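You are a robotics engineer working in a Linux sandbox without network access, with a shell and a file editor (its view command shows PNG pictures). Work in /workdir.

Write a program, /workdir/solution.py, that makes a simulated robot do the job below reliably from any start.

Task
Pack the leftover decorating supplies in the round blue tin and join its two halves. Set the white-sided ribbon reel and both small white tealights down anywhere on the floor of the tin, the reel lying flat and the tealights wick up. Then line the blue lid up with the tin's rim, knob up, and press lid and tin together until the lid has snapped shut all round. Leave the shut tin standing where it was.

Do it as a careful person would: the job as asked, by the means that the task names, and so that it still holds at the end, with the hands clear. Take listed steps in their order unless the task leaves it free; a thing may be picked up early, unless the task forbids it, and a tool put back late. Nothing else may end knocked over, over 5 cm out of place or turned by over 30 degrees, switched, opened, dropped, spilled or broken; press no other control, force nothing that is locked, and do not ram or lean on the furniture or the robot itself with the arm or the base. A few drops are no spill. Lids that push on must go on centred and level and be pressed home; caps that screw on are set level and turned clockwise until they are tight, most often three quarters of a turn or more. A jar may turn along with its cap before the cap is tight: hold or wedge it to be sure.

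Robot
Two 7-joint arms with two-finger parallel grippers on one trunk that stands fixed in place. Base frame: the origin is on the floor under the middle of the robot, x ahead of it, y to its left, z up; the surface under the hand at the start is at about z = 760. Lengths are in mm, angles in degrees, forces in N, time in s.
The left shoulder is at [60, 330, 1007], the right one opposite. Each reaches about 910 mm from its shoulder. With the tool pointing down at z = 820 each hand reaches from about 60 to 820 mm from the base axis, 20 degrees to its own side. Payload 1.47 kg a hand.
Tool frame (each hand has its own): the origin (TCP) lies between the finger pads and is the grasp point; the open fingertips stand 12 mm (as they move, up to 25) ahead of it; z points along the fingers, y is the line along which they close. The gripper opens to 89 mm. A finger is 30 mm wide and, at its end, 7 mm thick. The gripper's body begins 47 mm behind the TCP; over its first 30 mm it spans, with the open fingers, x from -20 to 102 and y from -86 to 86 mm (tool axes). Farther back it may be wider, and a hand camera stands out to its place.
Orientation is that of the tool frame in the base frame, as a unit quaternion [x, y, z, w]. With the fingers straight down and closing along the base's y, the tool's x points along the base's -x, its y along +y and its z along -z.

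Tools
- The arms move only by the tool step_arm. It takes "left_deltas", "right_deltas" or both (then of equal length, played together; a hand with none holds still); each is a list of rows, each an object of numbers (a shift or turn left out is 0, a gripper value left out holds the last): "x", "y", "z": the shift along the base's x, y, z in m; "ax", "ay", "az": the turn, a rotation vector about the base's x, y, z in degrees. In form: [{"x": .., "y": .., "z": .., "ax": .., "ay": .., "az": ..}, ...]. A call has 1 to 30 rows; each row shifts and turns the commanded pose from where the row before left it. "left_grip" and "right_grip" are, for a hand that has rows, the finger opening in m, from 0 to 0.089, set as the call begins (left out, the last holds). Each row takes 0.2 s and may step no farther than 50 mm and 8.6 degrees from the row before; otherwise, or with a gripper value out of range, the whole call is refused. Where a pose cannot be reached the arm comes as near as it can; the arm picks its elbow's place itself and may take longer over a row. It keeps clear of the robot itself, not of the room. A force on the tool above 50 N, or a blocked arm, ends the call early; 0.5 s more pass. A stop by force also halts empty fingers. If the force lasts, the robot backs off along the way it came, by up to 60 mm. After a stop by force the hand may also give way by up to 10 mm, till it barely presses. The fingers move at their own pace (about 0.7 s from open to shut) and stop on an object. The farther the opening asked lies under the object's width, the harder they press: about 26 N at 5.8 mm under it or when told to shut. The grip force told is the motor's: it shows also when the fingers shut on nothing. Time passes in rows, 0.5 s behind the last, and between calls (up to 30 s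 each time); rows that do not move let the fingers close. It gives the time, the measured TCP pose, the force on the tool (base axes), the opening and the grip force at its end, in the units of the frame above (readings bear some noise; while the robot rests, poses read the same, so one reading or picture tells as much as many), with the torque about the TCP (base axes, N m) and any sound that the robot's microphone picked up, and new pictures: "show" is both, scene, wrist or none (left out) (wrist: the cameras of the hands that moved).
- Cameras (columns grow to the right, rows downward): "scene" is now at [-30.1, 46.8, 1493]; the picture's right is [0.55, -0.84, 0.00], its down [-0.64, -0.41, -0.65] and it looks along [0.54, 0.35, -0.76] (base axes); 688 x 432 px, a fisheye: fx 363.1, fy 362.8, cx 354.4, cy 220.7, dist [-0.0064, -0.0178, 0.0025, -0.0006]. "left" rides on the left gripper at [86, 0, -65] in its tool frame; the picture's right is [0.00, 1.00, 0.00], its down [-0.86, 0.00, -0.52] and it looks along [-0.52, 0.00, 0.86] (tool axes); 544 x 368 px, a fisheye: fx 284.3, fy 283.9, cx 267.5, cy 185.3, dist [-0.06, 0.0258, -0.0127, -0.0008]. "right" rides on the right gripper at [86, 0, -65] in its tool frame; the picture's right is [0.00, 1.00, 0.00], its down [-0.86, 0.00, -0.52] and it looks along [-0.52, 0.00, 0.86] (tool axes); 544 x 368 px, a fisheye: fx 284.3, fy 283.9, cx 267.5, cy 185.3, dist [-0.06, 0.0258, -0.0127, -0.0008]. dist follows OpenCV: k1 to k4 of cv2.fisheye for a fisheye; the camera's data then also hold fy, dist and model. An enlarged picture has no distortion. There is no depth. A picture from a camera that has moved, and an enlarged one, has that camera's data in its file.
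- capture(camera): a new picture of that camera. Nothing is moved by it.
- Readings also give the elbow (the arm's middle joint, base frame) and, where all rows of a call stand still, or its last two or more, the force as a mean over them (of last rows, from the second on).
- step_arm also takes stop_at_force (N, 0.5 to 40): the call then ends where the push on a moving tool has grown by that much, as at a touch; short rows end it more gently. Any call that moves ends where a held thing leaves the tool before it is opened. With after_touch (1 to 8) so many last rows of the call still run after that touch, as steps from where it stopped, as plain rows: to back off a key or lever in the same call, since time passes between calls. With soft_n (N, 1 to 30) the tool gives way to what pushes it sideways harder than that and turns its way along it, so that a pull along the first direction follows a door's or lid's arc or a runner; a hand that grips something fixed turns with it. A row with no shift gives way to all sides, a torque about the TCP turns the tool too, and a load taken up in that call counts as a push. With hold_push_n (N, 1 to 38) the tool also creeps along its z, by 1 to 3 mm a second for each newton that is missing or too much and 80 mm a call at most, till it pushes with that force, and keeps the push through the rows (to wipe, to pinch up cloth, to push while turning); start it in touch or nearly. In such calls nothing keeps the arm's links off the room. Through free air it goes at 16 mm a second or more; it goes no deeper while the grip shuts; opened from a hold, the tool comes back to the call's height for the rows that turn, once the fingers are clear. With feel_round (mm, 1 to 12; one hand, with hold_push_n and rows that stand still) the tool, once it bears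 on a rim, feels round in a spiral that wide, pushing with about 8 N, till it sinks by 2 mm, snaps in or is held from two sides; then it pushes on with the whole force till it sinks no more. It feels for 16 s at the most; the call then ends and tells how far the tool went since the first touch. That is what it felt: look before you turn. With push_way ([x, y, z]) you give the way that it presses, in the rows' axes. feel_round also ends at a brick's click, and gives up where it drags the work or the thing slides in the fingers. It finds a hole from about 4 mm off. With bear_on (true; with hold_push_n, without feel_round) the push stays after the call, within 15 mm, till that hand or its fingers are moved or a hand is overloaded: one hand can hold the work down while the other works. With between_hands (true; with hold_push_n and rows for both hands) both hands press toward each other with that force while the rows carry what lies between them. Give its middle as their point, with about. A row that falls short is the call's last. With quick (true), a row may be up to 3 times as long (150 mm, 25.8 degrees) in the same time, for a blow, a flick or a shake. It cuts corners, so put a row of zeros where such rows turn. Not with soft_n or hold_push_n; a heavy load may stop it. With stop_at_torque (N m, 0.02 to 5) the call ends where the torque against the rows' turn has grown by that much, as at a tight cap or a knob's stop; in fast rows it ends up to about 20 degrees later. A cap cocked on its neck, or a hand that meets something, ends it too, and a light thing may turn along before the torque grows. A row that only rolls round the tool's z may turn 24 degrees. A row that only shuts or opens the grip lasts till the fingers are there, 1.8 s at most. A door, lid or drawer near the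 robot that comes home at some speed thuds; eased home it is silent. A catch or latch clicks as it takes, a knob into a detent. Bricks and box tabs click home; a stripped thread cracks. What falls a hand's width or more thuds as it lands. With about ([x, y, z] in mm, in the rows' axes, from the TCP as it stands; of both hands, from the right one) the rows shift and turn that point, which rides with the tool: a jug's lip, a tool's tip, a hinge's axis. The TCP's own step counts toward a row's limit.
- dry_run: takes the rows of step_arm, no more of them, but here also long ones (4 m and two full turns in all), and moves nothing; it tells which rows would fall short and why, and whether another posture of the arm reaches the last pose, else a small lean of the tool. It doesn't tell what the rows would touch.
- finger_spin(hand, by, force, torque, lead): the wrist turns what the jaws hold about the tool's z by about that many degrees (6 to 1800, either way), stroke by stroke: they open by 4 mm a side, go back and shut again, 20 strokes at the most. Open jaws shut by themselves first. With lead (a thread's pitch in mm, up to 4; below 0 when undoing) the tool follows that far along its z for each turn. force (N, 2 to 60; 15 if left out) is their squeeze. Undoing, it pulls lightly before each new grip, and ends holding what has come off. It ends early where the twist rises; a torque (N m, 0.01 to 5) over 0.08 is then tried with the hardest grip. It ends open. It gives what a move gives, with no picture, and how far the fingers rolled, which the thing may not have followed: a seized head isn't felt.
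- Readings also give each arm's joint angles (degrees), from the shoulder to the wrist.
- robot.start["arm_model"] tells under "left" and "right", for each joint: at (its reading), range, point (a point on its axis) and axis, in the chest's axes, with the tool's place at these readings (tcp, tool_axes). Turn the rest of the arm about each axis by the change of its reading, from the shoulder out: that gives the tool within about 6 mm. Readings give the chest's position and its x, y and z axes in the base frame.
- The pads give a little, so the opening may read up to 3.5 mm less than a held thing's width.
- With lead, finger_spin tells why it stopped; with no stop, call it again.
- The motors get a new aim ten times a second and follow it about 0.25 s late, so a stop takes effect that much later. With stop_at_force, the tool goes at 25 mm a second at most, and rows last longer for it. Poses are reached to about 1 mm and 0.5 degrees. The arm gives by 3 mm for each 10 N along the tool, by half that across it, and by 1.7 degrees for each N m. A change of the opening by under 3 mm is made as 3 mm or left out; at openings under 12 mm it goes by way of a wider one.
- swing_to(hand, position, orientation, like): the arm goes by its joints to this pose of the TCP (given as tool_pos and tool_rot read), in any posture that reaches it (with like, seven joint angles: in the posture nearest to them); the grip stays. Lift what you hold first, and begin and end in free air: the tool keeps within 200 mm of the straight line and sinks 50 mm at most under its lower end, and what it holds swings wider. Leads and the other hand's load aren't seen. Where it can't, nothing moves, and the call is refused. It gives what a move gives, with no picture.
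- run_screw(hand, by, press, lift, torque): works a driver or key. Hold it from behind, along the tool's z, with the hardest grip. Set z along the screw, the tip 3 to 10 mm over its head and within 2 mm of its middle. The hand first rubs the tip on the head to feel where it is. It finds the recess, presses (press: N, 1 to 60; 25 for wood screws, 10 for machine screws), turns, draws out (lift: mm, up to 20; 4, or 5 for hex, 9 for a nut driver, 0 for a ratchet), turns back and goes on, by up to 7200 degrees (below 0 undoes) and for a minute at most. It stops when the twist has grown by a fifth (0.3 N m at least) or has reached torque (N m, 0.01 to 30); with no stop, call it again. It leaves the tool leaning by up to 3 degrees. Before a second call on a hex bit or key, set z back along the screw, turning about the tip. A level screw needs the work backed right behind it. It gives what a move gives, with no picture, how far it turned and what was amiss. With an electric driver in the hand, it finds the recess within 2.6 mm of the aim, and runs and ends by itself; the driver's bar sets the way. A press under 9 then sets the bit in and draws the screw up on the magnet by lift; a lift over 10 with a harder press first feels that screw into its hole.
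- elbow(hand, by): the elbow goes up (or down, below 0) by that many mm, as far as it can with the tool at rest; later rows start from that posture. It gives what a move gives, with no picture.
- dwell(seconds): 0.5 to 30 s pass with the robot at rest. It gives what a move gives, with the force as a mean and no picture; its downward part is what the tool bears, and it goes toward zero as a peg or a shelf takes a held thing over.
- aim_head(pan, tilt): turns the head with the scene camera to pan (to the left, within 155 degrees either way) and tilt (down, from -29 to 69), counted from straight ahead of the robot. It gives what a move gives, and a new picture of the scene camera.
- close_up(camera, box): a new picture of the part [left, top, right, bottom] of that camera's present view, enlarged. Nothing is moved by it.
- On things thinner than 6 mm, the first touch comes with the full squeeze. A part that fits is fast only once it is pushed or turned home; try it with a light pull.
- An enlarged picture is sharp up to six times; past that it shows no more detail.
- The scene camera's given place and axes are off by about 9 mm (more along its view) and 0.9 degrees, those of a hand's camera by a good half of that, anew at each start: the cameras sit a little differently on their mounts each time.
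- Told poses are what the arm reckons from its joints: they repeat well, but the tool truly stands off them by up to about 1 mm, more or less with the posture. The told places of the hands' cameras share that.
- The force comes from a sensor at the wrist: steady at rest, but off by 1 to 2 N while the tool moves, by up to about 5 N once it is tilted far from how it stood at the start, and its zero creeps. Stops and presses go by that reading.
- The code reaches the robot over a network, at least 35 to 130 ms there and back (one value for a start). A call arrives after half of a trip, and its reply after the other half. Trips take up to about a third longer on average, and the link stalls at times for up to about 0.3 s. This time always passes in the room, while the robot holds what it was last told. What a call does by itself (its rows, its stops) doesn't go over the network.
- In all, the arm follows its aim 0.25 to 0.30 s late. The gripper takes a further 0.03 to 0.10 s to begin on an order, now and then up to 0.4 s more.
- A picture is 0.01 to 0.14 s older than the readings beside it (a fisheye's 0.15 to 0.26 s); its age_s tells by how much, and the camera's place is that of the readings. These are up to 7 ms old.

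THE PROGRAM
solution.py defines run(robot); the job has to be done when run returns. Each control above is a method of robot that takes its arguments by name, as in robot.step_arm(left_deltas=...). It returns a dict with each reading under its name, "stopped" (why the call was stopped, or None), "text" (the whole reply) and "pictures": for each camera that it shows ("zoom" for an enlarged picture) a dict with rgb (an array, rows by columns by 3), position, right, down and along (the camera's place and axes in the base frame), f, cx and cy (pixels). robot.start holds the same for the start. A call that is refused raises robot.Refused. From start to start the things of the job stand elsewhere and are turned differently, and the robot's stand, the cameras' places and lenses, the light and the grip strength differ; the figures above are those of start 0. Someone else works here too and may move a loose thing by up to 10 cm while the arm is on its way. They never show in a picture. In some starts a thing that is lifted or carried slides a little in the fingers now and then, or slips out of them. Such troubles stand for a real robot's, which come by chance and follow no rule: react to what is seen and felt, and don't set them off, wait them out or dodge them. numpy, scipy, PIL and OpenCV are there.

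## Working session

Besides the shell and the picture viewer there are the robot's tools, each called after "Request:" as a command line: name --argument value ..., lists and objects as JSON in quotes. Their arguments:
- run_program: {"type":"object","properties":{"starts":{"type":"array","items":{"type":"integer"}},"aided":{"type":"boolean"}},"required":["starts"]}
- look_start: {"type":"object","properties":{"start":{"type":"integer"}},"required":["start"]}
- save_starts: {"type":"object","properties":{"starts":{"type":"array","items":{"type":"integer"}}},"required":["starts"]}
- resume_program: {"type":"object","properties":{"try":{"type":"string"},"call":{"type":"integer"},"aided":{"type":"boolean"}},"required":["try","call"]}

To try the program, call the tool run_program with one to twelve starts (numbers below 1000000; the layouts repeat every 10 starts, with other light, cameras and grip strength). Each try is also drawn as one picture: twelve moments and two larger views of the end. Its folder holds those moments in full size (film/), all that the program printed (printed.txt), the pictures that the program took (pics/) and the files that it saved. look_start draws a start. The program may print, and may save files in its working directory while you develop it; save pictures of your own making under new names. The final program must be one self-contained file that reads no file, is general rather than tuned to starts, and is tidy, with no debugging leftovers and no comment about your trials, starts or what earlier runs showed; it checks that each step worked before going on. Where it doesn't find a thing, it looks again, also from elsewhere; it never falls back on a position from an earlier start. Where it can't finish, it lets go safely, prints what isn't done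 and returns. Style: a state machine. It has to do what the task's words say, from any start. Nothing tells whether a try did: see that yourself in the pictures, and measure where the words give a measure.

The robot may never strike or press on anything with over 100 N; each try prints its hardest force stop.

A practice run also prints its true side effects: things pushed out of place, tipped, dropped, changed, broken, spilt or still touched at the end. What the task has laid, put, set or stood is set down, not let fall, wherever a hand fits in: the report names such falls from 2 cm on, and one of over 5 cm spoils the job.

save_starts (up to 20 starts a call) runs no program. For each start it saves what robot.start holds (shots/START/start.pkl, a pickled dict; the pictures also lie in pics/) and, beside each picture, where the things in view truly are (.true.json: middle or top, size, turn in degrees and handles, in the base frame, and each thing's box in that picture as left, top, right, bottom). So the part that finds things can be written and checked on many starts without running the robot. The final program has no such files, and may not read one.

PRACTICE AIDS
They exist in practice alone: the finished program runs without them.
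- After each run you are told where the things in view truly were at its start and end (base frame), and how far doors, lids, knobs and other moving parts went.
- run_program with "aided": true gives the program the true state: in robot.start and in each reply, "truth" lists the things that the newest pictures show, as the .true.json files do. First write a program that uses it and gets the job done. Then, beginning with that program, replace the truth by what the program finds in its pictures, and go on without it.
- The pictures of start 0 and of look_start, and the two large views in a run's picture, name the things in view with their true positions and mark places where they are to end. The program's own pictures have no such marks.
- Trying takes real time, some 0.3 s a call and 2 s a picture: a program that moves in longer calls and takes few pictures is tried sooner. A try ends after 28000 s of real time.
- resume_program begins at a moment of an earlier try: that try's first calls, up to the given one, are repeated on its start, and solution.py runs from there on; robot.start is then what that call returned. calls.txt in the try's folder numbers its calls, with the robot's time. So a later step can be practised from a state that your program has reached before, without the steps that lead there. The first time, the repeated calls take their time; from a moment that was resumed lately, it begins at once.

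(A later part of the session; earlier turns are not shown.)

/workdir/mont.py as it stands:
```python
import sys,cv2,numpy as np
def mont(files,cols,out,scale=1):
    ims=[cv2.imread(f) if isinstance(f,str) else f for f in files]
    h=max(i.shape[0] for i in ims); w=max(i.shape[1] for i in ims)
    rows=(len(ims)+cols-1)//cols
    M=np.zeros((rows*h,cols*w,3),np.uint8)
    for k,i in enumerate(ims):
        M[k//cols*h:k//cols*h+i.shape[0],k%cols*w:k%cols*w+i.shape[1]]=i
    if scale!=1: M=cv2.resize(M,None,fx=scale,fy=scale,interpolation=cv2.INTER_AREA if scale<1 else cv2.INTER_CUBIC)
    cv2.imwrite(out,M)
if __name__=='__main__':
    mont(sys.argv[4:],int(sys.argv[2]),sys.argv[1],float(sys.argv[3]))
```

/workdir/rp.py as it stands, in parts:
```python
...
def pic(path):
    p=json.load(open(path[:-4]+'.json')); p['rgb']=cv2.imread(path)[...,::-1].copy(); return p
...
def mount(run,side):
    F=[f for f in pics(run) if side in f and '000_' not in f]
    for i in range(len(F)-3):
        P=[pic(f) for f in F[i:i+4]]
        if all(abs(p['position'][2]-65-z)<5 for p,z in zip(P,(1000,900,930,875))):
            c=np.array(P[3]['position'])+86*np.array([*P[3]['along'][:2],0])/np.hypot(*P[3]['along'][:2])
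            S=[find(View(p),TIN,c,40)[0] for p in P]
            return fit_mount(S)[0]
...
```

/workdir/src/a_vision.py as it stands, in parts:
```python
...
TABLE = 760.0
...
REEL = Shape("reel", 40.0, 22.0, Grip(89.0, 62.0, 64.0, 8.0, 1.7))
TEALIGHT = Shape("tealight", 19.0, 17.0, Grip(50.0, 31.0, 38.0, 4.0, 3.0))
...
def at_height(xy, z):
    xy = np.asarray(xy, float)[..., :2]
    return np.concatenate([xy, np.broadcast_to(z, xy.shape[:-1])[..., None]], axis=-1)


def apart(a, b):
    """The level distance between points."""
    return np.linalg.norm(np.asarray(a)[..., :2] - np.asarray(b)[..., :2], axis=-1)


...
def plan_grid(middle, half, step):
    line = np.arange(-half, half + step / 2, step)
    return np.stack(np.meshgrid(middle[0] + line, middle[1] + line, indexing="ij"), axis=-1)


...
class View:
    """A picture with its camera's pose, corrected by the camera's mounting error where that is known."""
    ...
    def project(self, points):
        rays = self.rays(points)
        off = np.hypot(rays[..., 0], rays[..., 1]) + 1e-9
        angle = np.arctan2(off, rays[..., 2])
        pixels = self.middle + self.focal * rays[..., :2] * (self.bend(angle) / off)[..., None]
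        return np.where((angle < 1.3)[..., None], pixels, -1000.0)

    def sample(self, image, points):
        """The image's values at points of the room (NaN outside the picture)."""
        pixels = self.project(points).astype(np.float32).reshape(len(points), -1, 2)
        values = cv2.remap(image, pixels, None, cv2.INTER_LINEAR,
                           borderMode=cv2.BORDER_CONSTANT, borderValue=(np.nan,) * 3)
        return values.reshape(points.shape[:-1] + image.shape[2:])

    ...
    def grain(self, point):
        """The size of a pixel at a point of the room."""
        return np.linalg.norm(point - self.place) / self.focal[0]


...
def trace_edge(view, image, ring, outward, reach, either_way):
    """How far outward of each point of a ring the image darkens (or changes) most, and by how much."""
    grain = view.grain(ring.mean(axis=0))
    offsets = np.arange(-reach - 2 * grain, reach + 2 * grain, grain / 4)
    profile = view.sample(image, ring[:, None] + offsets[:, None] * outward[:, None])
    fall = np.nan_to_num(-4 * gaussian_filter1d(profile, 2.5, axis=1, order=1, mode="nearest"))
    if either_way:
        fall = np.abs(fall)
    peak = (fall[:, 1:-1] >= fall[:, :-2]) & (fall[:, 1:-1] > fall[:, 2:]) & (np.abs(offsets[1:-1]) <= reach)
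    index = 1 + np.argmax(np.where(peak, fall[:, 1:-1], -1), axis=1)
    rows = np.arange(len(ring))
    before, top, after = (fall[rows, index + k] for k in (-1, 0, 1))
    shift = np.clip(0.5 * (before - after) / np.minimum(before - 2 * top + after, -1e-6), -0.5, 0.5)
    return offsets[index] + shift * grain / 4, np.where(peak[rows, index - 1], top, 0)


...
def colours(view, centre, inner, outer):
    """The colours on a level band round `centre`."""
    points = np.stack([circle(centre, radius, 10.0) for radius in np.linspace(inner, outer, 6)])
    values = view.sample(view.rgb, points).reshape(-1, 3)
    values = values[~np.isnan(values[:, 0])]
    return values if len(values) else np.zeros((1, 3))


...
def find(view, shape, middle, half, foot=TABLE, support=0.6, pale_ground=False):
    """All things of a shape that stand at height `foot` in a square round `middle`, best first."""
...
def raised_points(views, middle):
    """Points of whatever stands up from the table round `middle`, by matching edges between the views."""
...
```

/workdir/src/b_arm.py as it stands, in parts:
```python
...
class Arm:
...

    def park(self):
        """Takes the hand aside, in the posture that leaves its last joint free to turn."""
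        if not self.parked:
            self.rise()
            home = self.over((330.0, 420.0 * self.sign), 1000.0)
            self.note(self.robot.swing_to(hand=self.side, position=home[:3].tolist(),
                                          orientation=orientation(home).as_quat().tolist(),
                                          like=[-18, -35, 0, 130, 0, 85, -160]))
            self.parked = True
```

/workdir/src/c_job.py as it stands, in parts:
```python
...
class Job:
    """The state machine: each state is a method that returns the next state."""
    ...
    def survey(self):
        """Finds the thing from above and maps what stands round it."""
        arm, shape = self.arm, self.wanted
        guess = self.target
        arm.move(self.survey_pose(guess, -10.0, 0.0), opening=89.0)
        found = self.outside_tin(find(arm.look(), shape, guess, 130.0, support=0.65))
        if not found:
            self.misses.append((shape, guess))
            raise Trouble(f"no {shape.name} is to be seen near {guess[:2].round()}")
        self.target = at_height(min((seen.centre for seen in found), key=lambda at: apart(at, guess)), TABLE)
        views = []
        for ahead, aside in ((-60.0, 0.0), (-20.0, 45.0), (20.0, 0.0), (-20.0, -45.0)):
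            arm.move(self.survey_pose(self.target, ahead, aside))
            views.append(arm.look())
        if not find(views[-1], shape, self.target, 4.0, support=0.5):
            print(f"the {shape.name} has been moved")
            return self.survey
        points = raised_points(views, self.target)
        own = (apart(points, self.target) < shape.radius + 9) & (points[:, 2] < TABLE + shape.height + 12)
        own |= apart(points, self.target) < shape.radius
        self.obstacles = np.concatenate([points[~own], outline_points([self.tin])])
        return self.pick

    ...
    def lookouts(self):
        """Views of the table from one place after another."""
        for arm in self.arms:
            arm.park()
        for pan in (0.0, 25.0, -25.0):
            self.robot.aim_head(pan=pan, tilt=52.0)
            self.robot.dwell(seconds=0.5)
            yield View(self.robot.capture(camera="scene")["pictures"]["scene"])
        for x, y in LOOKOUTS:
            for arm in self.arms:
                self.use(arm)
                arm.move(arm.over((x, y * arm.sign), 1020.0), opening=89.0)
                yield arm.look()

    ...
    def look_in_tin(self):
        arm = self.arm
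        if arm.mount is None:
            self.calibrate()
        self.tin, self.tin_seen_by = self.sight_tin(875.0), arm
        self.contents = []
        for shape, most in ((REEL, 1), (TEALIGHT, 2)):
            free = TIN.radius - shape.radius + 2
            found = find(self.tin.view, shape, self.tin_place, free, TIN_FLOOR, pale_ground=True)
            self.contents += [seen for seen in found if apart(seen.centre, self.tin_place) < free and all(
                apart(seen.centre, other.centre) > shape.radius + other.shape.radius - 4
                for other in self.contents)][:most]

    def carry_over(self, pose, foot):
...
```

View /workdir/v/a.png

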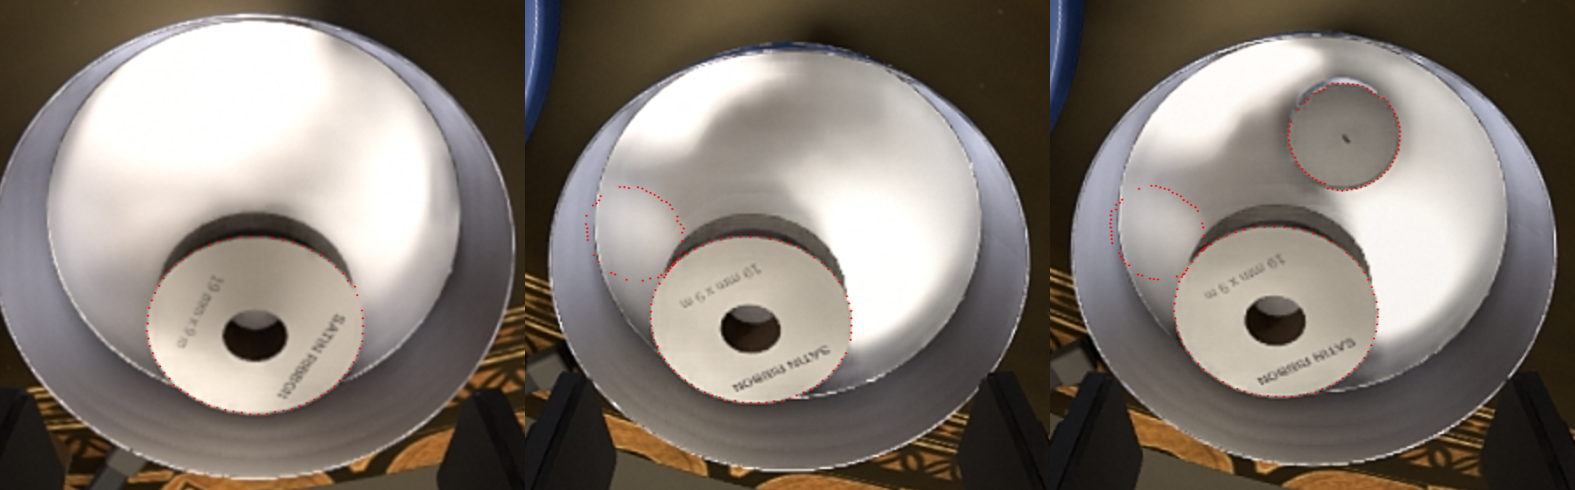

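```bash
cd /workdir && cat > t.py <<'E'
from rp import *
import pickle
M=pickle.load(open('mounts.pkl','rb'))
for st in (0,2,3,4,5,6,7,8,9):
    d=pickle.load(open(f'runs/008_start{st}/data.pkl','rb')); o=''
    for x in d:
        if x['tag'][:4]!='scan': continue
        v=View(x['pic'],M[st,x['hand']]); c=np.array(list(map(float,x['tag'][4:].split('_'))))
        s=find(v,TEALIGHT,c,10)[0]
        w=v.sample(v.white,at_height(plan_grid(s.centre,6,.4),s.centre[2])); f=colours(v,s.centre,7,12).min(1)
        o+=' %.2f(%d)'%(w.min()/np.percentile(f,10),np.median(f))
    print(st,round(v.grain(s.centre),2),o)
R='013_start0'; m=mount(R,'left'); V=[View(pic(f'runs/{R}/pics/{n:03d}_left.png'),m) for n in (27,30,32,35)]
c=np.array([361,430,760.]); P=raised_points(V,c); d=apart(P,c); print(len(P),np.histogram(d,[0,40,45,49,55,60,70,100,200]))
print(P[(d>49)&(d<100)][::4])
E
python t.py
```

```text
0 0.86  0.90(229) 0.66(250) 0.80(215) 0.64(216) 0.44(138) 0.74(199) 0.61(196) 0.60(212)
2 0.87  0.54(238) 0.61(238) 0.51(243) 0.75(192) 0.70(154) 0.59(179) 0.69(184) 0.62(250)
3 0.93  0.70(204) 0.61(246) 0.68(216) 0.62(180) 0.81(162) 0.68(219) 0.76(189) 0.65(191)
4 1.02  0.87(244) 0.75(253) 0.88(253) 0.77(236) 0.82(241) 0.79(253) 0.89(253) 0.86(254)
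5 0.93  0.79(228) 0.71(243) 0.66(224) 0.73(222) 0.69(223) 0.64(228) 0.67(217) 0.62(177)
6 0.88  0.70(254) 0.81(254) 0.98(254) 0.72(238) 0.68(140) 0.75(168) 0.64(184) 0.75(201)
7 0.91  0.81(238) 0.82(254) 0.79(222) 0.71(190) 0.67(160) 0.69(198) 0.66(218) 0.67(213)
8 0.8  0.78(249) 0.73(254) 0.69(248) 0.72(218) 0.68(157) 0.76(164) 0.76(202) 0.86(225)
9 0.9  0.82(208) 0.76(231) 0.82(231) 0.96(192) 0.65(197) 0.78(233) 0.82(227) 0.77(164)
2641 (array([1371,  589,  225,    4,    0,    0,    0,  452]), array([  0,  40,  45,  49,  55,  60,  70, 100, 200]))
[[316. 450. 770.]]
```

```bash
cd /workdir && python - <<'E'
import re
def sub(f,a,b):
    s=open(f).read(); assert s.count(a)==1,(a,s.count(a)); open(f,'w').write(s.replace(a,b))
V,A,J='src/a_vision.py','src/b_arm.py','src/c_job.py'
sub(V,"""    if either_way:
        fall = np.abs(fall)
""","""    if either_way:
        fall = np.abs(fall - gaussian_filter1d(fall, 8.0, axis=1, mode="nearest"))
""")
sub(V,"darkens (or changes) most, and by how much.","darkens most (or has its sharpest edge), and how much.")
sub(A,"""    def park(self):""","""    def sees_wick(self, tealight):
        \"\"\"Whether an enlarged picture shows a dark wick in the middle of a tealight that is in view.\"\"\"
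        view = tealight.view
        middle, half = view.project(tealight.centre), 11.0 / view.grain(tealight.centre)
        limits = np.tile(view.white.shape[::-1], 2)
        box = np.clip(np.concatenate([middle - half, middle + half]).round(), 0, limits).astype(int).tolist()
        face = self.robot.close_up(camera=self.side, box=box)["pictures"]["zoom"]["rgb"].mean(axis=2)
        face = cv2.resize(face, (60, 60), interpolation=cv2.INTER_AREA)
        spots = face / cv2.morphologyEx(face, cv2.MORPH_CLOSE, np.ones((13, 13)))
        return spots[12:-12, 12:-12].min() < 0.75

    def park(self):""")
sub(J,"""            self.contents += [seen for seen in found if apart(seen.centre, self.tin_place) < free and all(
                apart(seen.centre, other.centre) > shape.radius + other.shape.radius - 4
                for other in self.contents)][:most]
""","""            found = [seen for seen in found if apart(seen.centre, self.tin_place) < free and all(
                apart(seen.centre, other.centre) > shape.radius + other.shape.radius - 4 for other in self.contents)]
            self.contents += [seen for seen in found if shape is REEL or arm.sees_wick(seen)][:most]
""")
sub(J,"(apart(points, self.target) < shape.radius + 9) & (points[:, 2] < TABLE + shape.height + 12)","(apart(points, self.target) < shape.radius + 13) & (points[:, 2] < TABLE + shape.height + 6)")
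sub(J,"own |= apart(points, self.target) < shape.radius\n","own |= apart(points, self.target) < shape.radius + 4\n")
sub(J,"""            self.robot.aim_head(pan=pan, tilt=52.0)
            self.robot.dwell(seconds=0.5)
            yield View(self.robot.capture(camera="scene")["pictures"]["scene"])
""","""            yield View(self.robot.aim_head(pan=pan, tilt=52.0)["pictures"]["scene"])
""")
E
cat > src/dev.py <<'E'


class Logged:
    def __init__(s, r):
        s.r = r; s.start = r.start; s.Refused = r.Refused; s.n = 0; s.f = open('log.txt', 'w')
    def __getattr__(s, name):
        def f(**k):
            import sys
            s.n += 1
            fr = sys._getframe(1); st = []
            while fr and len(st) < 7:
                st.append(fr.f_code.co_name); fr = fr.f_back
            st = [x for x in st if x not in ('play', 'glide', 'run', '<module>', '<listcomp>')][:3]
            L = getattr(s.r, name)(**k)
            h = 'left' if 'left_deltas' in k or k.get('hand') == 'left' else 'right' if 'right_deltas' in k or k.get('hand') == 'right' else None
            o = f"{s.n} {L.get('time')} {'<'.join(st)}"
            if h: o += f" {h[0]} {L[h+'_tool_pos']} F{L[h+'_ft_force']} w{L[h+'_grip_width']} g{L[h+'_grip_force']}"
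            if L.get('heard'): o += f" HEARD {L['heard']}"
            if L.get('stopped'): o += ' STOP ' + L['stopped'].split('): ')[-1][:30]
            if L.get('pictures') and 'truth' in L:
                o += ' || ' + ' '.join(f"{t['name'][-4:]}{[int(c) for c in t['centre']]}{'T%d' % t['tilt'] if t.get('tilt') else ''}" for t in L['truth'] if t['name'] in ('ribbon reel', 'craft tin', 'lid', 'tealight') and 'centre' in t)
            s.f.write(o + '\n'); s.f.flush()
            return L
        return f


def run(robot):
    Job(Logged(robot)).run()
E
cat > build.sh <<'E'
cat src/a_vision.py src/b_arm.py src/c_job.py > solution.py
[ "$1" = dev ] && cat src/dev.py >> solution.py
python -c "import solution" && wc -l solution.py
E
cat > ed.py <<'E'
def sub(f,a,b):
    s=open(f).read(); assert s.count(a)==1,(a,s.count(a)); open(f,'w').write(s.replace(a,b))
V,A,J='src/a_vision.py','src/b_arm.py','src/c_job.py'
E
sh build.sh dev
```

```text
836 solution.py
```

Request:
run_program --starts '[0,1,2,3]' --aided true

```text
start 0: the program ran to its end; ended at 294 s after 165 calls; force stops 0; side effects: none; picture: runs/014_start0/film.png
truly, at the start (base frame, mm): ribbon reel middle [361.0, 430.0, 771.0], turned 94.0 degrees; craft tin top [495.0, 60.0, 764.0], turned -82.0 degrees; tealight middle [534.0, 462.0, 768.0], turned -170.0 degrees; tealight middle [598.0, -88.0, 768.0], turned -87.0 degrees; craft tin middle [495.0, 60.0, 785.0], turned -82.0 degrees; lid middle [460.0, -140.0, 777.0], turned -90.0 degrees; table tripod middle [664.0, -116.0, 827.0], turned 8.0 degrees; tripod leg middle [621.0, -59.0, 786.0], turned to -0.0 degrees (shut 0.0, open 62.0); tripod leg middle [637.0, -182.0, 786.0], turned to -0.0 degrees (shut 0.0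, open 62.0); tripod leg middle [736.0, -106.0, 786.0], turned to -0.0 degrees (shut 0.0, open 62.0)
truly, at the end (base frame, mm): ribbon reel middle [469.0, 67.0, 775.0], turned 42.0 degrees; craft tin top [494.0, 59.0, 764.0], turned -82.0 degrees; tealight middle [527.0, 32.0, 772.0], turned -68.0 degrees; tealight middle [529.0, 100.0, 772.0], turned -83.0 degrees; craft tin middle [494.0, 59.0, 785.0], turned -82.0 degrees; polishing cloth middle [678.0, 483.0, 761.0], its own corners [[571.0, 580.0, 761.0], [579.0, 383.0, 761.0], [778.0, 390.0, 761.0], [770.0, 587.0, 761.0]], 100% lying open; lid middle [494.0, 59.0, 813.0], turned -74.0 degrees; tripod leg middle [637.0, -182.0, 786.0], turned to -0.0 degrees (shut 0.0, open 62.0); border sticker pack middle [681.0, -559.0, 765.0], turned -126.0 degrees
truly, parts that move: tripod leg turns from 0 (shut) to 62 (open) degrees: -0 at the start, -0 to -0 on the way, -0 at the end; tripod leg turns from 0 (shut) to 62 (open) degrees: -0 at the start, -0 to -0 on the way, -0 at the end; tripod leg turns from 0 (shut) to 62 (open) degrees: -0 at the start, -0 to -0 on the way, -0 at the end; tripod leg turns from 0 (shut) to 62 (open) degrees: -0 at the start, -0 to -0 on the way, -0 at the end
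took the reel at [361. 430.]
set the reel down at [470.  69.]
took the tealight at [598. -89.]
set the tealight down at [530. 101.]
took the tealight at [534. 462.]
set the tealight down at [528.  33.]
took the lid at [ 460. -141.]
Done: the reel and both tealights are in the tin, and its lid has snapped shut.

start 1: the program ran to its end; ended at 385 s after 226 calls; force stops 0; side effects: none; picture: runs/014_start1/film.png
truly, at the start (base frame, mm): ribbon reel middle [332.0, 281.0, 771.0], turned -90.0 degrees; craft tin top [456.0, 97.0, 764.0], turned 1.0 degrees; tealight middle [516.0, 331.0, 768.0], turned -102.0 degrees; tealight middle [585.0, -82.0, 768.0], turned 106.0 degrees; craft tin middle [456.0, 97.0, 785.0], turned 1.0 degrees; lid middle [460.0, -140.0, 777.0], turned -90.0 degrees; table tripod middle [664.0, -116.0, 827.0], turned 8.0 degrees; tripod leg middle [621.0, -59.0, 786.0], turned to -0.0 degrees (shut 0.0, open 62.0); tripod leg middle [637.0, -182.0, 786.0], turned to -0.0 degrees (shut 0.0, open 62.0); tripod leg middle [736.0, -106.0, 786.0], turned to -0.0 degrees (shut 0.0, open 62.0); polishing cloth middle [678.0, 483.0, 761.0], its own corners [[571.0, 580.0, 761.0], [579.0, 382.0, 761.0], [778.0, 390.0, 761.0], [770.0, 587.0, 761.0]], 100% lying open; tall vase middle [794.0, 97.0, 873.0], turned -90.0 degrees
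truly, at the end (base frame, mm): ribbon reel middle [428.0, 101.0, 775.0], turned 80.0 degrees; craft tin top [455.0, 96.0, 764.0], turned 1.0 degrees; tealight middle [490.0, 117.0, 772.0], turned -95.0 degrees; tealight middle [477.0, 58.0, 772.0], turned -149.0 degrees; craft tin middle [455.0, 96.0, 785.0], turned 1.0 degrees; lid middle [455.0, 96.0, 813.0], turned -67.0 degrees; polishing cloth middle [678.0, 483.0, 761.0], its own corners [[571.0, 580.0, 761.0], [579.0, 382.0, 761.0], [778.0, 390.0, 761.0], [770.0, 587.0, 761.0]], 100% lying open; tripod leg middle [637.0, -182.0, 786.0], turned to -0.0 degrees (shut 0.0, open 62.0); border sticker pack middle [681.0, -559.0, 765.0], turned -126.0 degrees
truly, parts that move: tripod leg turns from 0 (shut) to 62 (open) degrees: -0 at the start, -0 to -0 on the way, -0 at the end; tripod leg turns from 0 (shut) to 62 (open) degrees: -0 at the start, -0 to -0 on the way, -0 at the end; tripod leg turns from 0 (shut) to 62 (open) degrees: -0 at the start, -0 to -0 on the way, -0 at the end; tripod leg turns from 0 (shut) to 62 (open) degrees: -0 at the start, -0 to -0 on the way, -0 at the end
took the reel at [331. 281.]
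set the reel down at [429. 102.]
took the tealight at [515. 331.]
set the tealight down at [492. 118.]
took the tealight at [584. -82.]
set the tealight down at [477.  61.]
took the lid at [ 459. -139.]
line_up: the lid has shifted in the fingers
took the lid at [ 460. -139.]
line_up: the lid has shifted in the fingers
took the lid at [ 460. -138.]
Done: the reel and both tealights are in the tin, and its lid has snapped shut.

start 2: the program ran to its end; ended at 312 s after 187 calls; force stops 0; side effects: none; picture: runs/014_start2/film.png
truly, at the start (base frame, mm): ribbon reel middle [539.0, 423.0, 771.0], turned -90.0 degrees; craft tin top [494.0, 95.0, 764.0], turned -111.0 degrees; tealight middle [456.0, 243.0, 768.0], turned 81.0 degrees; tealight middle [649.0, -117.0, 768.0], turned -101.0 degrees; craft tin middle [494.0, 95.0, 785.0], turned -111.0 degrees; lid middle [510.0, -140.0, 777.0], turned -90.0 degrees; tripod leg middle [671.0, -59.0, 786.0], turned to -0.0 degrees (shut 0.0, open 62.0); table tripod middle [714.0, -116.0, 827.0], turned 8.0 degrees; tripod leg middle [687.0, -182.0, 786.0], turned to -0.0 degrees (shut 0.0, open 62.0)
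truly, at the end (base frame, mm): ribbon reel middle [520.0, 88.0, 775.0], turned 179.0 degrees; craft tin top [493.0, 93.0, 764.0], turned -111.0 degrees; tealight middle [484.0, 147.0, 772.0], turned 128.0 degrees; tealight middle [455.0, 79.0, 772.0], turned -88.0 degrees; craft tin middle [493.0, 93.0, 785.0], turned -111.0 degrees; lid middle [493.0, 93.0, 813.0], turned -68.0 degrees
truly, parts that move: tripod leg turns from 0 (shut) to 62 (open) degrees: -0 at the start, -0 to -0 on the way, -0 at the end; tripod leg turns from 0 (shut) to 62 (open) degrees: -0 at the start, -0 to -0 on the way, -0 at the end; tripod leg turns from 0 (shut) to 62 (open) degrees: -0 at the start, -0 to -0 on the way, -0 at the end; tripod leg turns from 0 (shut) to 62 (open) degrees: -0 at the start, -0 to -0 on the way, -0 at the end
took the reel at [538. 423.]
set the reel down at [520.  91.]
took the tealight at [ 647. -118.]
set_down: the tealight slipped out of the fingers
took the tealight at [ 627. -109.]
set the tealight down at [454.  80.]
took the tealight at [455. 243.]
set the tealight down at [484. 149.]
took the lid at [ 508. -142.]
Done: the reel and both tealights are in the tin, and its lid has snapped shut.

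start 3: the program ran to its end; ended at 282 s after 162 calls; force stops 0; side effects: none; picture: runs/014_start3/film.png
truly, at the start (base frame, mm): ribbon reel middle [402.0, 129.0, 771.0], turned 175.0 degrees; craft tin top [540.0, -20.0, 764.0], turned -90.0 degrees; tealight middle [601.0, 122.0, 768.0], turned -94.0 degrees; tealight middle [682.0, -61.0, 768.0], turned -7.0 degrees; craft tin middle [540.0, -20.0, 785.0], turned -90.0 degrees; lid middle [510.0, -240.0, 777.0], turned -90.0 degrees; tripod leg middle [671.0, -159.0, 786.0], turned to -0.0 degrees (shut 0.0, open 62.0); table tripod middle [714.0, -216.0, 827.0], turned 8.0 degrees; tripod leg middle [687.0, -282.0, 786.0], turned to -0.0 degrees (shut 0.0, open 62.0)
truly, at the end (base frame, mm): ribbon reel middle [564.0, -29.0, 775.0], turned 163.0 degrees; craft tin top [539.0, -21.0, 764.0], turned -90.0 degrees; tealight middle [539.0, 33.0, 772.0], turned -24.0 degrees; tealight middle [499.0, -29.0, 772.0], turned 5.0 degrees; craft tin middle [539.0, -21.0, 785.0], turned -90.0 degrees; tripod leg middle [687.0, -282.0, 786.0], turned to -0.0 degrees (shut 0.0, open 62.0)
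truly, parts that move: tripod leg turns from 0 (shut) to 62 (open) degrees: -0 at the start, -0 to -0 on the way, -0 at the end; tripod leg turns from 0 (shut) to 62 (open) degrees: -0 at the start, -0 to -0 on the way, -0 at the end; tripod leg turns from 0 (shut) to 62 (open) degrees: -0 at the start, -0 to -0 on the way, -0 at the end; tripod leg turns from 0 (shut) to 62 (open) degrees: -0 at the start, -0 to -0 on the way, -0 at the end
took the reel at [402. 129.]
set the reel down at [565. -30.]
took the tealight at [681. -62.]
set the tealight down at [499. -28.]
took the tealight at [600. 122.]
set the tealight down at [539.  33.]
took the lid at [ 510. -241.]
Done: the reel and both tealights are in the tin, and its lid has snapped shut.
```

```bash
cd /workdir && ls && cat src/a_vision.py
```

```text
build.sh
dbg.py
ed.py
ev1.py
ev2.py
ev3.py
ev4.py
lib0.py
mont.py
mounts.pkl
pics
rp.py
runs
shots
solution.py
src
start0
summ.py
t.py
v
"""Packs a ribbon reel and two tealights into a round tin and presses the tin's lid shut.

Lengths are in mm, angles in degrees and forces in N, all in the robot's base frame.
"""
from collections import namedtuple
from dataclasses import dataclass

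import cv2
import numpy as np
from scipy.ndimage import gaussian_filter1d
from scipy.optimize import least_squares
from scipy.spatial import cKDTree
from scipy.spatial.transform import Rotation

TABLE = 760.0
TIN_FLOOR = TABLE + 4.0
TIN_RIM = TABLE + 50.0
LID_SEAT = TABLE + 37.0  # the lid's lower edge while it rests on the rim

# The fingers come down `opening` wide and close toward `squeeze` with their tips `tips` over the
# thing's foot; they then read `width`, give or take `slack`.
Grip = namedtuple("Grip", "opening squeeze width slack tips")
Shape = namedtuple("Shape", "name radius height grip")
TIN = Shape("tin", 83.0, 50.0, None)
LID = Shape("lid", 84.5, 15.3, Grip(45.0, 0.0, 21.0, 5.0, 21.0))
REEL = Shape("reel", 40.0, 22.0, Grip(89.0, 62.0, 64.0, 8.0, 1.7))
TEALIGHT = Shape("tealight", 19.0, 17.0, Grip(50.0, 31.0, 38.0, 4.0, 3.0))


class Trouble(Exception):
    """A step did not work out."""


# ---------------------------------------------------------------- geometry

def heading(degrees):
    """Unit vectors in the plane of the table."""
    angle = np.radians(degrees)
    return np.stack([np.cos(angle), np.sin(angle)], axis=-1)


def at_height(xy, z):
    xy = np.asarray(xy, float)[..., :2]
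    return np.concatenate([xy, np.broadcast_to(z, xy.shape[:-1])[..., None]], axis=-1)


def apart(a, b):
    """The level distance between points."""
    return np.linalg.norm(np.asarray(a)[..., :2] - np.asarray(b)[..., :2], axis=-1)


def circle(centre, radius, step=5.0):
    return at_height(centre[:2] + radius * heading(np.arange(0, 360, step)), centre[2])


def plan_grid(middle, half, step):
    line = np.arange(-half, half + step / 2, step)
    return np.stack(np.meshgrid(middle[0] + line, middle[1] + line, indexing="ij"), axis=-1)


# ---------------------------------------------------------------- seeing

class View:
    """A picture with its camera's pose, corrected by the camera's mounting error where that is known."""

    def __init__(self, picture, mount=None):
        self.rgb = picture["rgb"].astype(np.float32)
        self.white = self.rgb.min(axis=2)
        self.blue = np.ascontiguousarray(self.rgb[..., 2])
        self.focal = np.array([picture["f"], picture.get("fy", picture["f"])])
        self.middle = np.array([picture["cx"], picture["cy"]])
        self.dist = picture.get("dist")
        self.told_place = np.array(picture["position"], float)
        axes = np.column_stack([picture["right"], picture["down"], picture["along"]])
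        self.told_axes = Rotation.from_matrix(axes).as_matrix()
        self.doubt = 20.0 if mount is None else 4.0
        self.remount(np.zeros(6) if mount is None else mount)

    def remount(self, mount):
        self.place = self.told_place + self.told_axes @ mount[:3]
        self.axes = self.told_axes @ Rotation.from_rotvec(mount[3:], degrees=True).as_matrix()

    def bend(self, angle):
        if self.dist is None:
            return np.tan(np.minimum(angle, 1.5))
        k, square = self.dist, angle * angle
        return angle * (1 + square * (k[0] + square * (k[1] + square * (k[2] + square * k[3]))))

    def rays(self, points):
        """Rays to points of the room, in the camera's own axes."""
        return (points - self.place) @ self.axes

    def project(self, points):
        rays = self.rays(points)
        off = np.hypot(rays[..., 0], rays[..., 1]) + 1e-9
        angle = np.arctan2(off, rays[..., 2])
        pixels = self.middle + self.focal * rays[..., :2] * (self.bend(angle) / off)[..., None]
        return np.where((angle < 1.3)[..., None], pixels, -1000.0)

    def sample(self, image, points):
        """The image's values at points of the room (NaN outside the picture)."""
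        pixels = self.project(points).astype(np.float32).reshape(len(points), -1, 2)
        values = cv2.remap(image, pixels, None, cv2.INTER_LINEAR,
                           borderMode=cv2.BORDER_CONSTANT, borderValue=(np.nan,) * 3)
        return values.reshape(points.shape[:-1] + image.shape[2:])

    def on_plane(self, rays, z):
        rays = rays @ self.axes.T
        return self.place + rays * ((z - self.place[2]) / rays[..., 2])[..., None]

    def grain(self, point):
        """The size of a pixel at a point of the room."""
        return np.linalg.norm(point - self.place) / self.focal[0]


@dataclass
class Sighting:
    """A round outline fitted in one picture; `support` is the share of it that was seen."""
    shape: Shape
    view: View
    centre: np.ndarray
    radius: float
    support: float
    rays: np.ndarray


def trace_edge(view, image, ring, outward, reach, either_way):
    """How far outward of each point of a ring the image darkens most (or has its sharpest edge), and how much."""
    grain = view.grain(ring.mean(axis=0))
    offsets = np.arange(-reach - 2 * grain, reach + 2 * grain, grain / 4)
    profile = view.sample(image, ring[:, None] + offsets[:, None] * outward[:, None])
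    fall = np.nan_to_num(-4 * gaussian_filter1d(profile, 2.5, axis=1, order=1, mode="nearest"))
    if either_way:
        fall = np.abs(fall - gaussian_filter1d(fall, 8.0, axis=1, mode="nearest"))
    peak = (fall[:, 1:-1] >= fall[:, :-2]) & (fall[:, 1:-1] > fall[:, 2:]) & (np.abs(offsets[1:-1]) <= reach)
    index = 1 + np.argmax(np.where(peak, fall[:, 1:-1], -1), axis=1)
    rows = np.arange(len(ring))
    before, top, after = (fall[rows, index + k] for k in (-1, 0, 1))
    shift = np.clip(0.5 * (before - after) / np.minimum(before - 2 * top + after, -1e-6), -0.5, 0.5)
    return offsets[index] + shift * grain / 4, np.where(peak[rows, index - 1], top, 0)


def fit_outline(view, shape, centre, reach, pale_ground=False):
    """Fits the round top edge of a level thing near `centre`; of the lid, its whole outline."""
    centre, radius = np.array(centre, float), shape.radius
    out = heading(np.arange(0, 360, 3.0 if radius > 50 else 5.0))
    image = view.blue if shape is LID else view.white
    grain = view.grain(centre)
    design = np.column_stack([out, np.ones(len(out))])
    for window in (reach + grain, 2.5 * grain, 1.5 * grain):
        ring = at_height(centre[:2] + radius * out, centre[2])
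        if shape is LID:
            ring[((view.place - ring)[:, :2] * out).sum(axis=1) > 0, 2] -= shape.height
        offset, contrast = trace_edge(view, image, ring, at_height(out, 0.0), window, pale_ground)
        seen = contrast > 2.0
        if seen.sum() < 12:
            return None
        step = np.zeros(3)
        for scale in np.geomspace(window, 0.5 * grain, 8):
            weight = seen / (1 + ((offset - design @ step) / scale) ** 2) ** 2
            normal = design.T @ (design * weight[:, None]) + np.diag([1e-3, 1e-3, 0.5])
            step = np.linalg.solve(normal, design.T @ (weight * offset) + [0, 0, 0.5 * (shape.radius - radius)])
        good = seen & (np.abs(offset - design @ step) < (1.2 if pale_ground else 0.7) * grain + 0.1)
        centre[:2] += step[:2]
        radius += step[2]
    edge = ring + at_height(out * offset[:, None], 0.0)
    return Sighting(shape, view, centre, radius, good.mean(), view.rays(edge[good]))


def colours(view, centre, inner, outer):
    """The colours on a level band round `centre`."""
    points = np.stack([circle(centre, radius, 10.0) for radius in np.linspace(inner, outer, 6)])
    values = view.sample(view.rgb, points).reshape(-1, 3)
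    values = values[~np.isnan(values[:, 0])]
    return values if len(values) else np.zeros((1, 3))


def blueness(rgb):
    return (rgb[..., 2] - rgb[..., 0]) / (rgb[..., 2] + rgb[..., 0] + 20)


def looks_right(sighting):
    """Tells the thing from other round things by its size and its face."""
    shape, view, centre = sighting.shape, sighting.view, sighting.centre
    leeway = 0.6 + 0.8 * view.grain(centre) + shape.radius * view.doubt / (view.place[2] - centre[2])
    if abs(sighting.radius - shape.radius) > leeway:
        return False
    face = colours(view, centre, 0.4 * shape.radius, 0.8 * shape.radius)
    blue = np.median(blueness(face))
    if shape is LID:
        return blue > 0.2
    dim, usual = np.percentile(face.min(axis=1), [20, 50])
    if abs(blue) > 0.2 or usual < 40:
        return False
    if shape is REEL:
        return np.percentile(colours(view, centre, 2, 11).min(axis=1), 20) < 0.8 * usual
    return shape is TIN or dim > 0.6 * usual


def ring_scores(image, radius):
    """How well the edges of a plan image lie along a ring of that many cells round each cell."""
    along, across = (np.nan_to_num(slope) for slope in np.gradient(cv2.GaussianBlur(image, (5, 5), 1.0)))
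    edges = (along + 1j * across) ** 2 / (along ** 2 + across ** 2 + 2.0)
    offsets = plan_grid((0, 0), np.ceil(radius + 3), 1.0) @ [1, 1j]
    ring = np.exp(-0.5 * (np.abs(offsets) - radius) ** 2)
    kernel = ring / ring.sum() * np.exp(2j * np.angle(offsets))
    return sum(cv2.filter2D(part(edges), -1, part(kernel), borderType=cv2.BORDER_CONSTANT)
               for part in (np.real, np.imag))


def find(view, shape, middle, half, foot=TABLE, support=0.6, pale_ground=False):
    """All things of a shape that stand at height `foot` in a square round `middle`, best first."""
    top = foot + shape.height
    step = 1.0 if shape is TEALIGHT else 2.0
    grid = plan_grid(middle, half + shape.radius + 6, step)
    image = view.sample(blueness(view.rgb) * 150 if shape is LID else view.white, at_height(grid, top))
    spread = shape.radius * view.doubt / (view.place[2] - top)
    changes = step * 2 * np.arange(-(spread // (2 * step)), spread // (2 * step) + 1)
    score = np.max([ring_scores(image, (shape.radius + change) / step) for change in changes], axis=0)
    score[np.abs(grid - middle[:2]).max(axis=-1) > half] = 0
    found = []
    for _ in range(12):
        best = np.unravel_index(np.argmax(score), score.shape)
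        if score[best] < 0.4 * support:
            break
        score[apart(grid, grid[best]) < 0.5 * shape.radius] = 0
        sighting = fit_outline(view, shape, at_height(grid[best], top), 2 + spread, pale_ground)
        if (sighting and sighting.support >= support and looks_right(sighting)
                and all(apart(sighting.centre, other.centre) > shape.radius for other in found)):
            found.append(sighting)
    return sorted(found, key=lambda sighting: -sighting.support)


def fit_mount(sightings):
    """A hand camera's mounting error from several sightings of the tin's rim, and the misfit that is left."""
    def misfits(unknown):
        parts = []
        for sighting in sightings:
            sighting.view.remount(unknown[:6])
            edge = sighting.view.on_plane(sighting.rays, TIN_RIM)
            parts.append((apart(edge, unknown[6:]) - TIN.radius) / np.sqrt(len(edge)))
        return np.concatenate(parts)

    guess = np.concatenate([np.zeros(6), sightings[-1].centre[:2]])
    usual = np.repeat([6.0, 0.4], 3)
    best = least_squares(lambda unknown: np.concatenate([misfits(unknown) / 0.25, unknown[:6] / usual]), guess).x
    return best[:6], np.linalg.norm(misfits(best)) / np.sqrt(len(sightings))


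def raised_points(views, middle):
    """Points of whatever stands up from the table round `middle`, by matching edges between the views."""
    def blur(image, sigma):
        return cv2.GaussianBlur(image, (0, 0), sigma)

    def edges(view):
        light = np.log(view.rgb + 15)
        light = np.dstack([light.mean(axis=2), 1.5 * (light[..., 0] - light[..., 2])])
        return blur(light, 0.8) - blur(light, 3.0)

    images = [edges(view) for view in views]
    levels = TABLE + np.arange(0, 125, 2.5)
    grid = at_height(plan_grid(middle, 140, 1.4), TABLE + 40)
    clouds = []
    for view, image in zip(views, images):
        own, rays = view.sample(image, grid), view.rays(grid)
        costs = []
        for level in levels:
            points = view.on_plane(rays, level)
            unlike = [blur(np.abs(other.sample(seen, points) - own).sum(axis=-1), 1.5)
                      for other, seen in zip(views, images) if other is not view]
            costs.append(np.sort(np.nan_to_num(unlike, nan=1.0), axis=0)[:2].mean(axis=0))
        costs = np.array(costs)
        best, least = costs.argmin(axis=0), costs.min(axis=0)
        strength = blur(np.abs(own).sum(axis=-1), 1.5)
        sure = (least < 0.55 * costs[:2].min(axis=0)) & (least < 0.65 * strength) & (strength > 0.035)
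        sure &= (best > 2) & (best < len(levels) - 1)
        clouds.append(view.on_plane(rays[sure], levels[best[sure]]))
    points = np.concatenate(clouds)
    votes = sum(cKDTree(cloud).query(points, distance_upper_bound=3.0)[0] < 3.0 for cloud in clouds)
    return 2.0 * np.unique(np.round(points[votes >= 2] / 2.0), axis=0)
```

```bash
cd /workdir && cat src/b_arm.py
```

```text
# ---------------------------------------------------------------- moving
# A pose is [x, y, z, yaw, roll, pitch] of the TCP; with all angles at zero the fingers point down and
# the hand's camera is on the robot's side.

DOWN = Rotation.from_quat([0, 1, 0, 0])
EASY_TURN = 20.0  # of the hand against the line from its shoulder, clear of the last joint's stop
TRAVEL = 930.0  # a height of the TCP at which the hand is clear of the things of the job
TOUCH = 3.0


def orientation(pose):
    tilt = Rotation.from_rotvec([pose[4], pose[5], 0], degrees=True)
    return Rotation.from_euler("z", pose[3], degrees=True) * tilt * DOWN


def backed(pose, distance):
    """The pose drawn back along the fingers."""
    return pose - np.concatenate([orientation(pose).apply([0, 0, distance]), np.zeros(3)])


def shifted(pose, x=0.0, y=0.0, z=0.0):
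    return pose + [x, y, z, 0, 0, 0]


def tips_ahead(opening):
    """How far the fingertips, which swing on links, stand ahead of the TCP."""
    return np.sqrt(55.0 ** 2 - (opening / 2 - 9) ** 2) - 29.9


def grip_pose(shape, foot, yaw, pitch=0.0):
    """The pose in which the hand holds a thing whose underside is at `foot`."""
    tips = foot[2] + shape.grip.tips + 15 * abs(np.sin(np.radians(pitch)))
    return backed(np.array([foot[0], foot[1], tips, yaw, 0.0, pitch]), tips_ahead(shape.grip.width))


def clearance(pose, opening, obstacles):
    """The least gap between obstacle points and the hand as it comes along its fingers to a pose."""
    half, tips = opening / 2, tips_ahead(opening)
    boxes = np.array([[-15, 15, half + 7, 25], [-9, 9, half + 13, tips - 8], [-15, 15, half + 30, tips - 46],
                      [-20, 30, 86, -47], [0, 112, 25, -55], [-60, 115, 86, -77]])
    back, front, side, end = boxes.T[:, :, None]
    x, y, z = orientation(pose).inv().apply(obstacles - pose[:3]).T
    gaps = np.array([np.maximum(back - x, x - front), np.abs(y) - side, z - end])
    return (np.linalg.norm(np.maximum(gaps, 0), axis=0) + np.minimum(gaps.max(axis=0), 0)).min()


class Arm:
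    """One arm with its gripper and camera."""

    def __init__(self, robot, side):
        self.robot, self.side = robot, side
        self.sign = 1 if side == "left" else -1
        self.shoulder = np.array([60.0, 330.0 * self.sign, 1007.0])
        self.mount = None
        self.parked = False
        self.held = None
        self.sounds = []
        self.note(robot.start)

    def note(self, reply):
        place = np.array(reply[f"{self.side}_tool_pos"], float)
        turned = Rotation.from_quat(reply[f"{self.side}_tool_rot"]) * DOWN.inv()
        yaw = 2 * np.degrees(np.arctan2(*turned.as_quat()[2:]))
        middle = self.yaw(place, 100.0)
        yaw = middle + (yaw - middle + 180) % 360 - 180
        tilt = (Rotation.from_euler("z", -yaw, degrees=True) * turned).as_rotvec(degrees=True)
        self.pose = np.array([*place, yaw, *tilt[:2]])
        self.width = reply[f"{self.side}_grip_width"]
        self.grip_force = reply[f"{self.side}_grip_force"]
        self.sounds += [sound for sound in ("snap", "pop") if sound in str(reply.get("heard"))]

    def bearing(self, point):
        return np.degrees(np.arctan2(point[1] - self.shoulder[1], point[0] - self.shoulder[0]))

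    def yaw(self, point, turn=EASY_TURN):
        return self.bearing(point) + self.sign * turn

    def over(self, point, z, turn=EASY_TURN):
        return np.array([point[0], point[1], z, self.yaw(point, turn), 0.0, 0.0])

    def reaches(self, pose):
        axis = orientation(pose).apply([0, 0, 1])
        span = pose[:3] - 247 * axis - self.shoulder
        along = span @ axis
        return np.hypot(along, np.linalg.norm(span - along * axis) - 76) < 640

    def grips(self, shape):
        return self.grip_force > 2.5 and abs(self.width - shape.grip.width) < shape.grip.slack

    def play(self, rows, opening=None, **options):
        """One call of the arm; raises Trouble if what the hand held is gone."""
        options[f"{self.side}_deltas"] = rows
        if opening is not None:
            options[f"{self.side}_grip"] = opening / 1000
        reply = self.robot.step_arm(**options)
        self.note(reply)
        if self.held and "left the tool" in (reply["stopped"] or ""):
            self.note(self.robot.dwell(seconds=0.8))
        if self.held and not self.grips(self.held):
            lost, self.held = self.held, None
            raise Trouble(f"the {lost.name} slipped out of the fingers")
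        return reply

    def glide(self, goal, step, **options):
        """Goes straight to a pose; tells whether a force stopped the hand on the way."""
        self.parked = False
        for _ in range(12):
            way = goal - self.pose
            count = int(np.ceil(max(np.linalg.norm(way[:3]) / step, np.linalg.norm(way[3:]) / 7, 1e-3)))
            poses = np.linspace(self.pose, goal, count + 1)[:31]
            rows = [dict(zip(("x", "y", "z", "ax", "ay", "az"), map(float, (
                *(after - before)[:3] / 1000,
                *(orientation(after) * orientation(before).inv()).as_rotvec(degrees=True)))))
                for before, after in zip(poses, poses[1:])]
            stopped = self.play(rows, **options)["stopped"]
            if stopped and "left the tool" not in stopped:
                return True
            if not stopped and count <= 30:
                return False
        raise Trouble(f"the {self.side} arm keeps stopping")

    def move(self, goal, step=35.0, within=2.5, **options):
        """Goes to a pose through free air and checks that it got there."""
        for _ in range(5):
            if self.glide(goal, step, **options):
                raise Trouble(f"the {self.side} arm was stopped on its way")
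            error = goal - self.pose
            if np.linalg.norm(error[:3]) < within and np.linalg.norm(error[3:]) < 1.5:
                return
        if np.linalg.norm(error[:3]) > 3.0:
            raise Trouble(f"the {self.side} arm does not reach {goal[:3].round()}")

    def feel(self, goal, step=2.0):
        """Goes slowly toward a pose; tells whether the hand touched something on the way."""
        return self.glide(goal, step, stop_at_force=TOUCH)

    def set_fingers(self, opening):
        self.play([{}] * 4, opening)

    def grasp(self, shape):
        self.set_fingers(shape.grip.squeeze)
        self.play([{}] * 2)
        if not self.grips(shape):
            raise Trouble(f"the fingers did not get hold of the {shape.name}")
        self.held = shape

    def release(self):
        shape, self.held = self.held, None
        self.set_fingers(shape.grip.opening)
        self.play([{}])

    def rise(self, z=TRAVEL):
        """Draws the hand back along its fingers, as far toward that height as the arm reaches."""
        for distance in np.arange(z - self.pose[2], 3.0, -10.0):
            if self.reaches(backed(self.pose, distance)):
                self.glide(backed(self.pose, distance), 20.0)
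                return

    def look(self):
        return View(self.play([{}], show="wrist")["pictures"][self.side], self.mount)

    def sees_wick(self, tealight):
        """Whether an enlarged picture shows a dark wick in the middle of a tealight that is in view."""
        view = tealight.view
        middle, half = view.project(tealight.centre), 11.0 / view.grain(tealight.centre)
        limits = np.tile(view.white.shape[::-1], 2)
        box = np.clip(np.concatenate([middle - half, middle + half]).round(), 0, limits).astype(int).tolist()
        face = self.robot.close_up(camera=self.side, box=box)["pictures"]["zoom"]["rgb"].mean(axis=2)
        face = cv2.resize(face, (60, 60), interpolation=cv2.INTER_AREA)
        spots = face / cv2.morphologyEx(face, cv2.MORPH_CLOSE, np.ones((13, 13)))
        return spots[12:-12, 12:-12].min() < 0.75

    def park(self):
        """Takes the hand aside, in the posture that leaves its last joint free to turn."""
        if not self.parked:
            self.rise()
            home = self.over((330.0, 420.0 * self.sign), 1000.0)
            self.note(self.robot.swing_to(hand=self.side, position=home[:3].tolist(),
                                          orientation=orientation(home).as_quat().tolist(),
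                                          like=[-18, -35, 0, 130, 0, 85, -160]))
            self.parked = True
```

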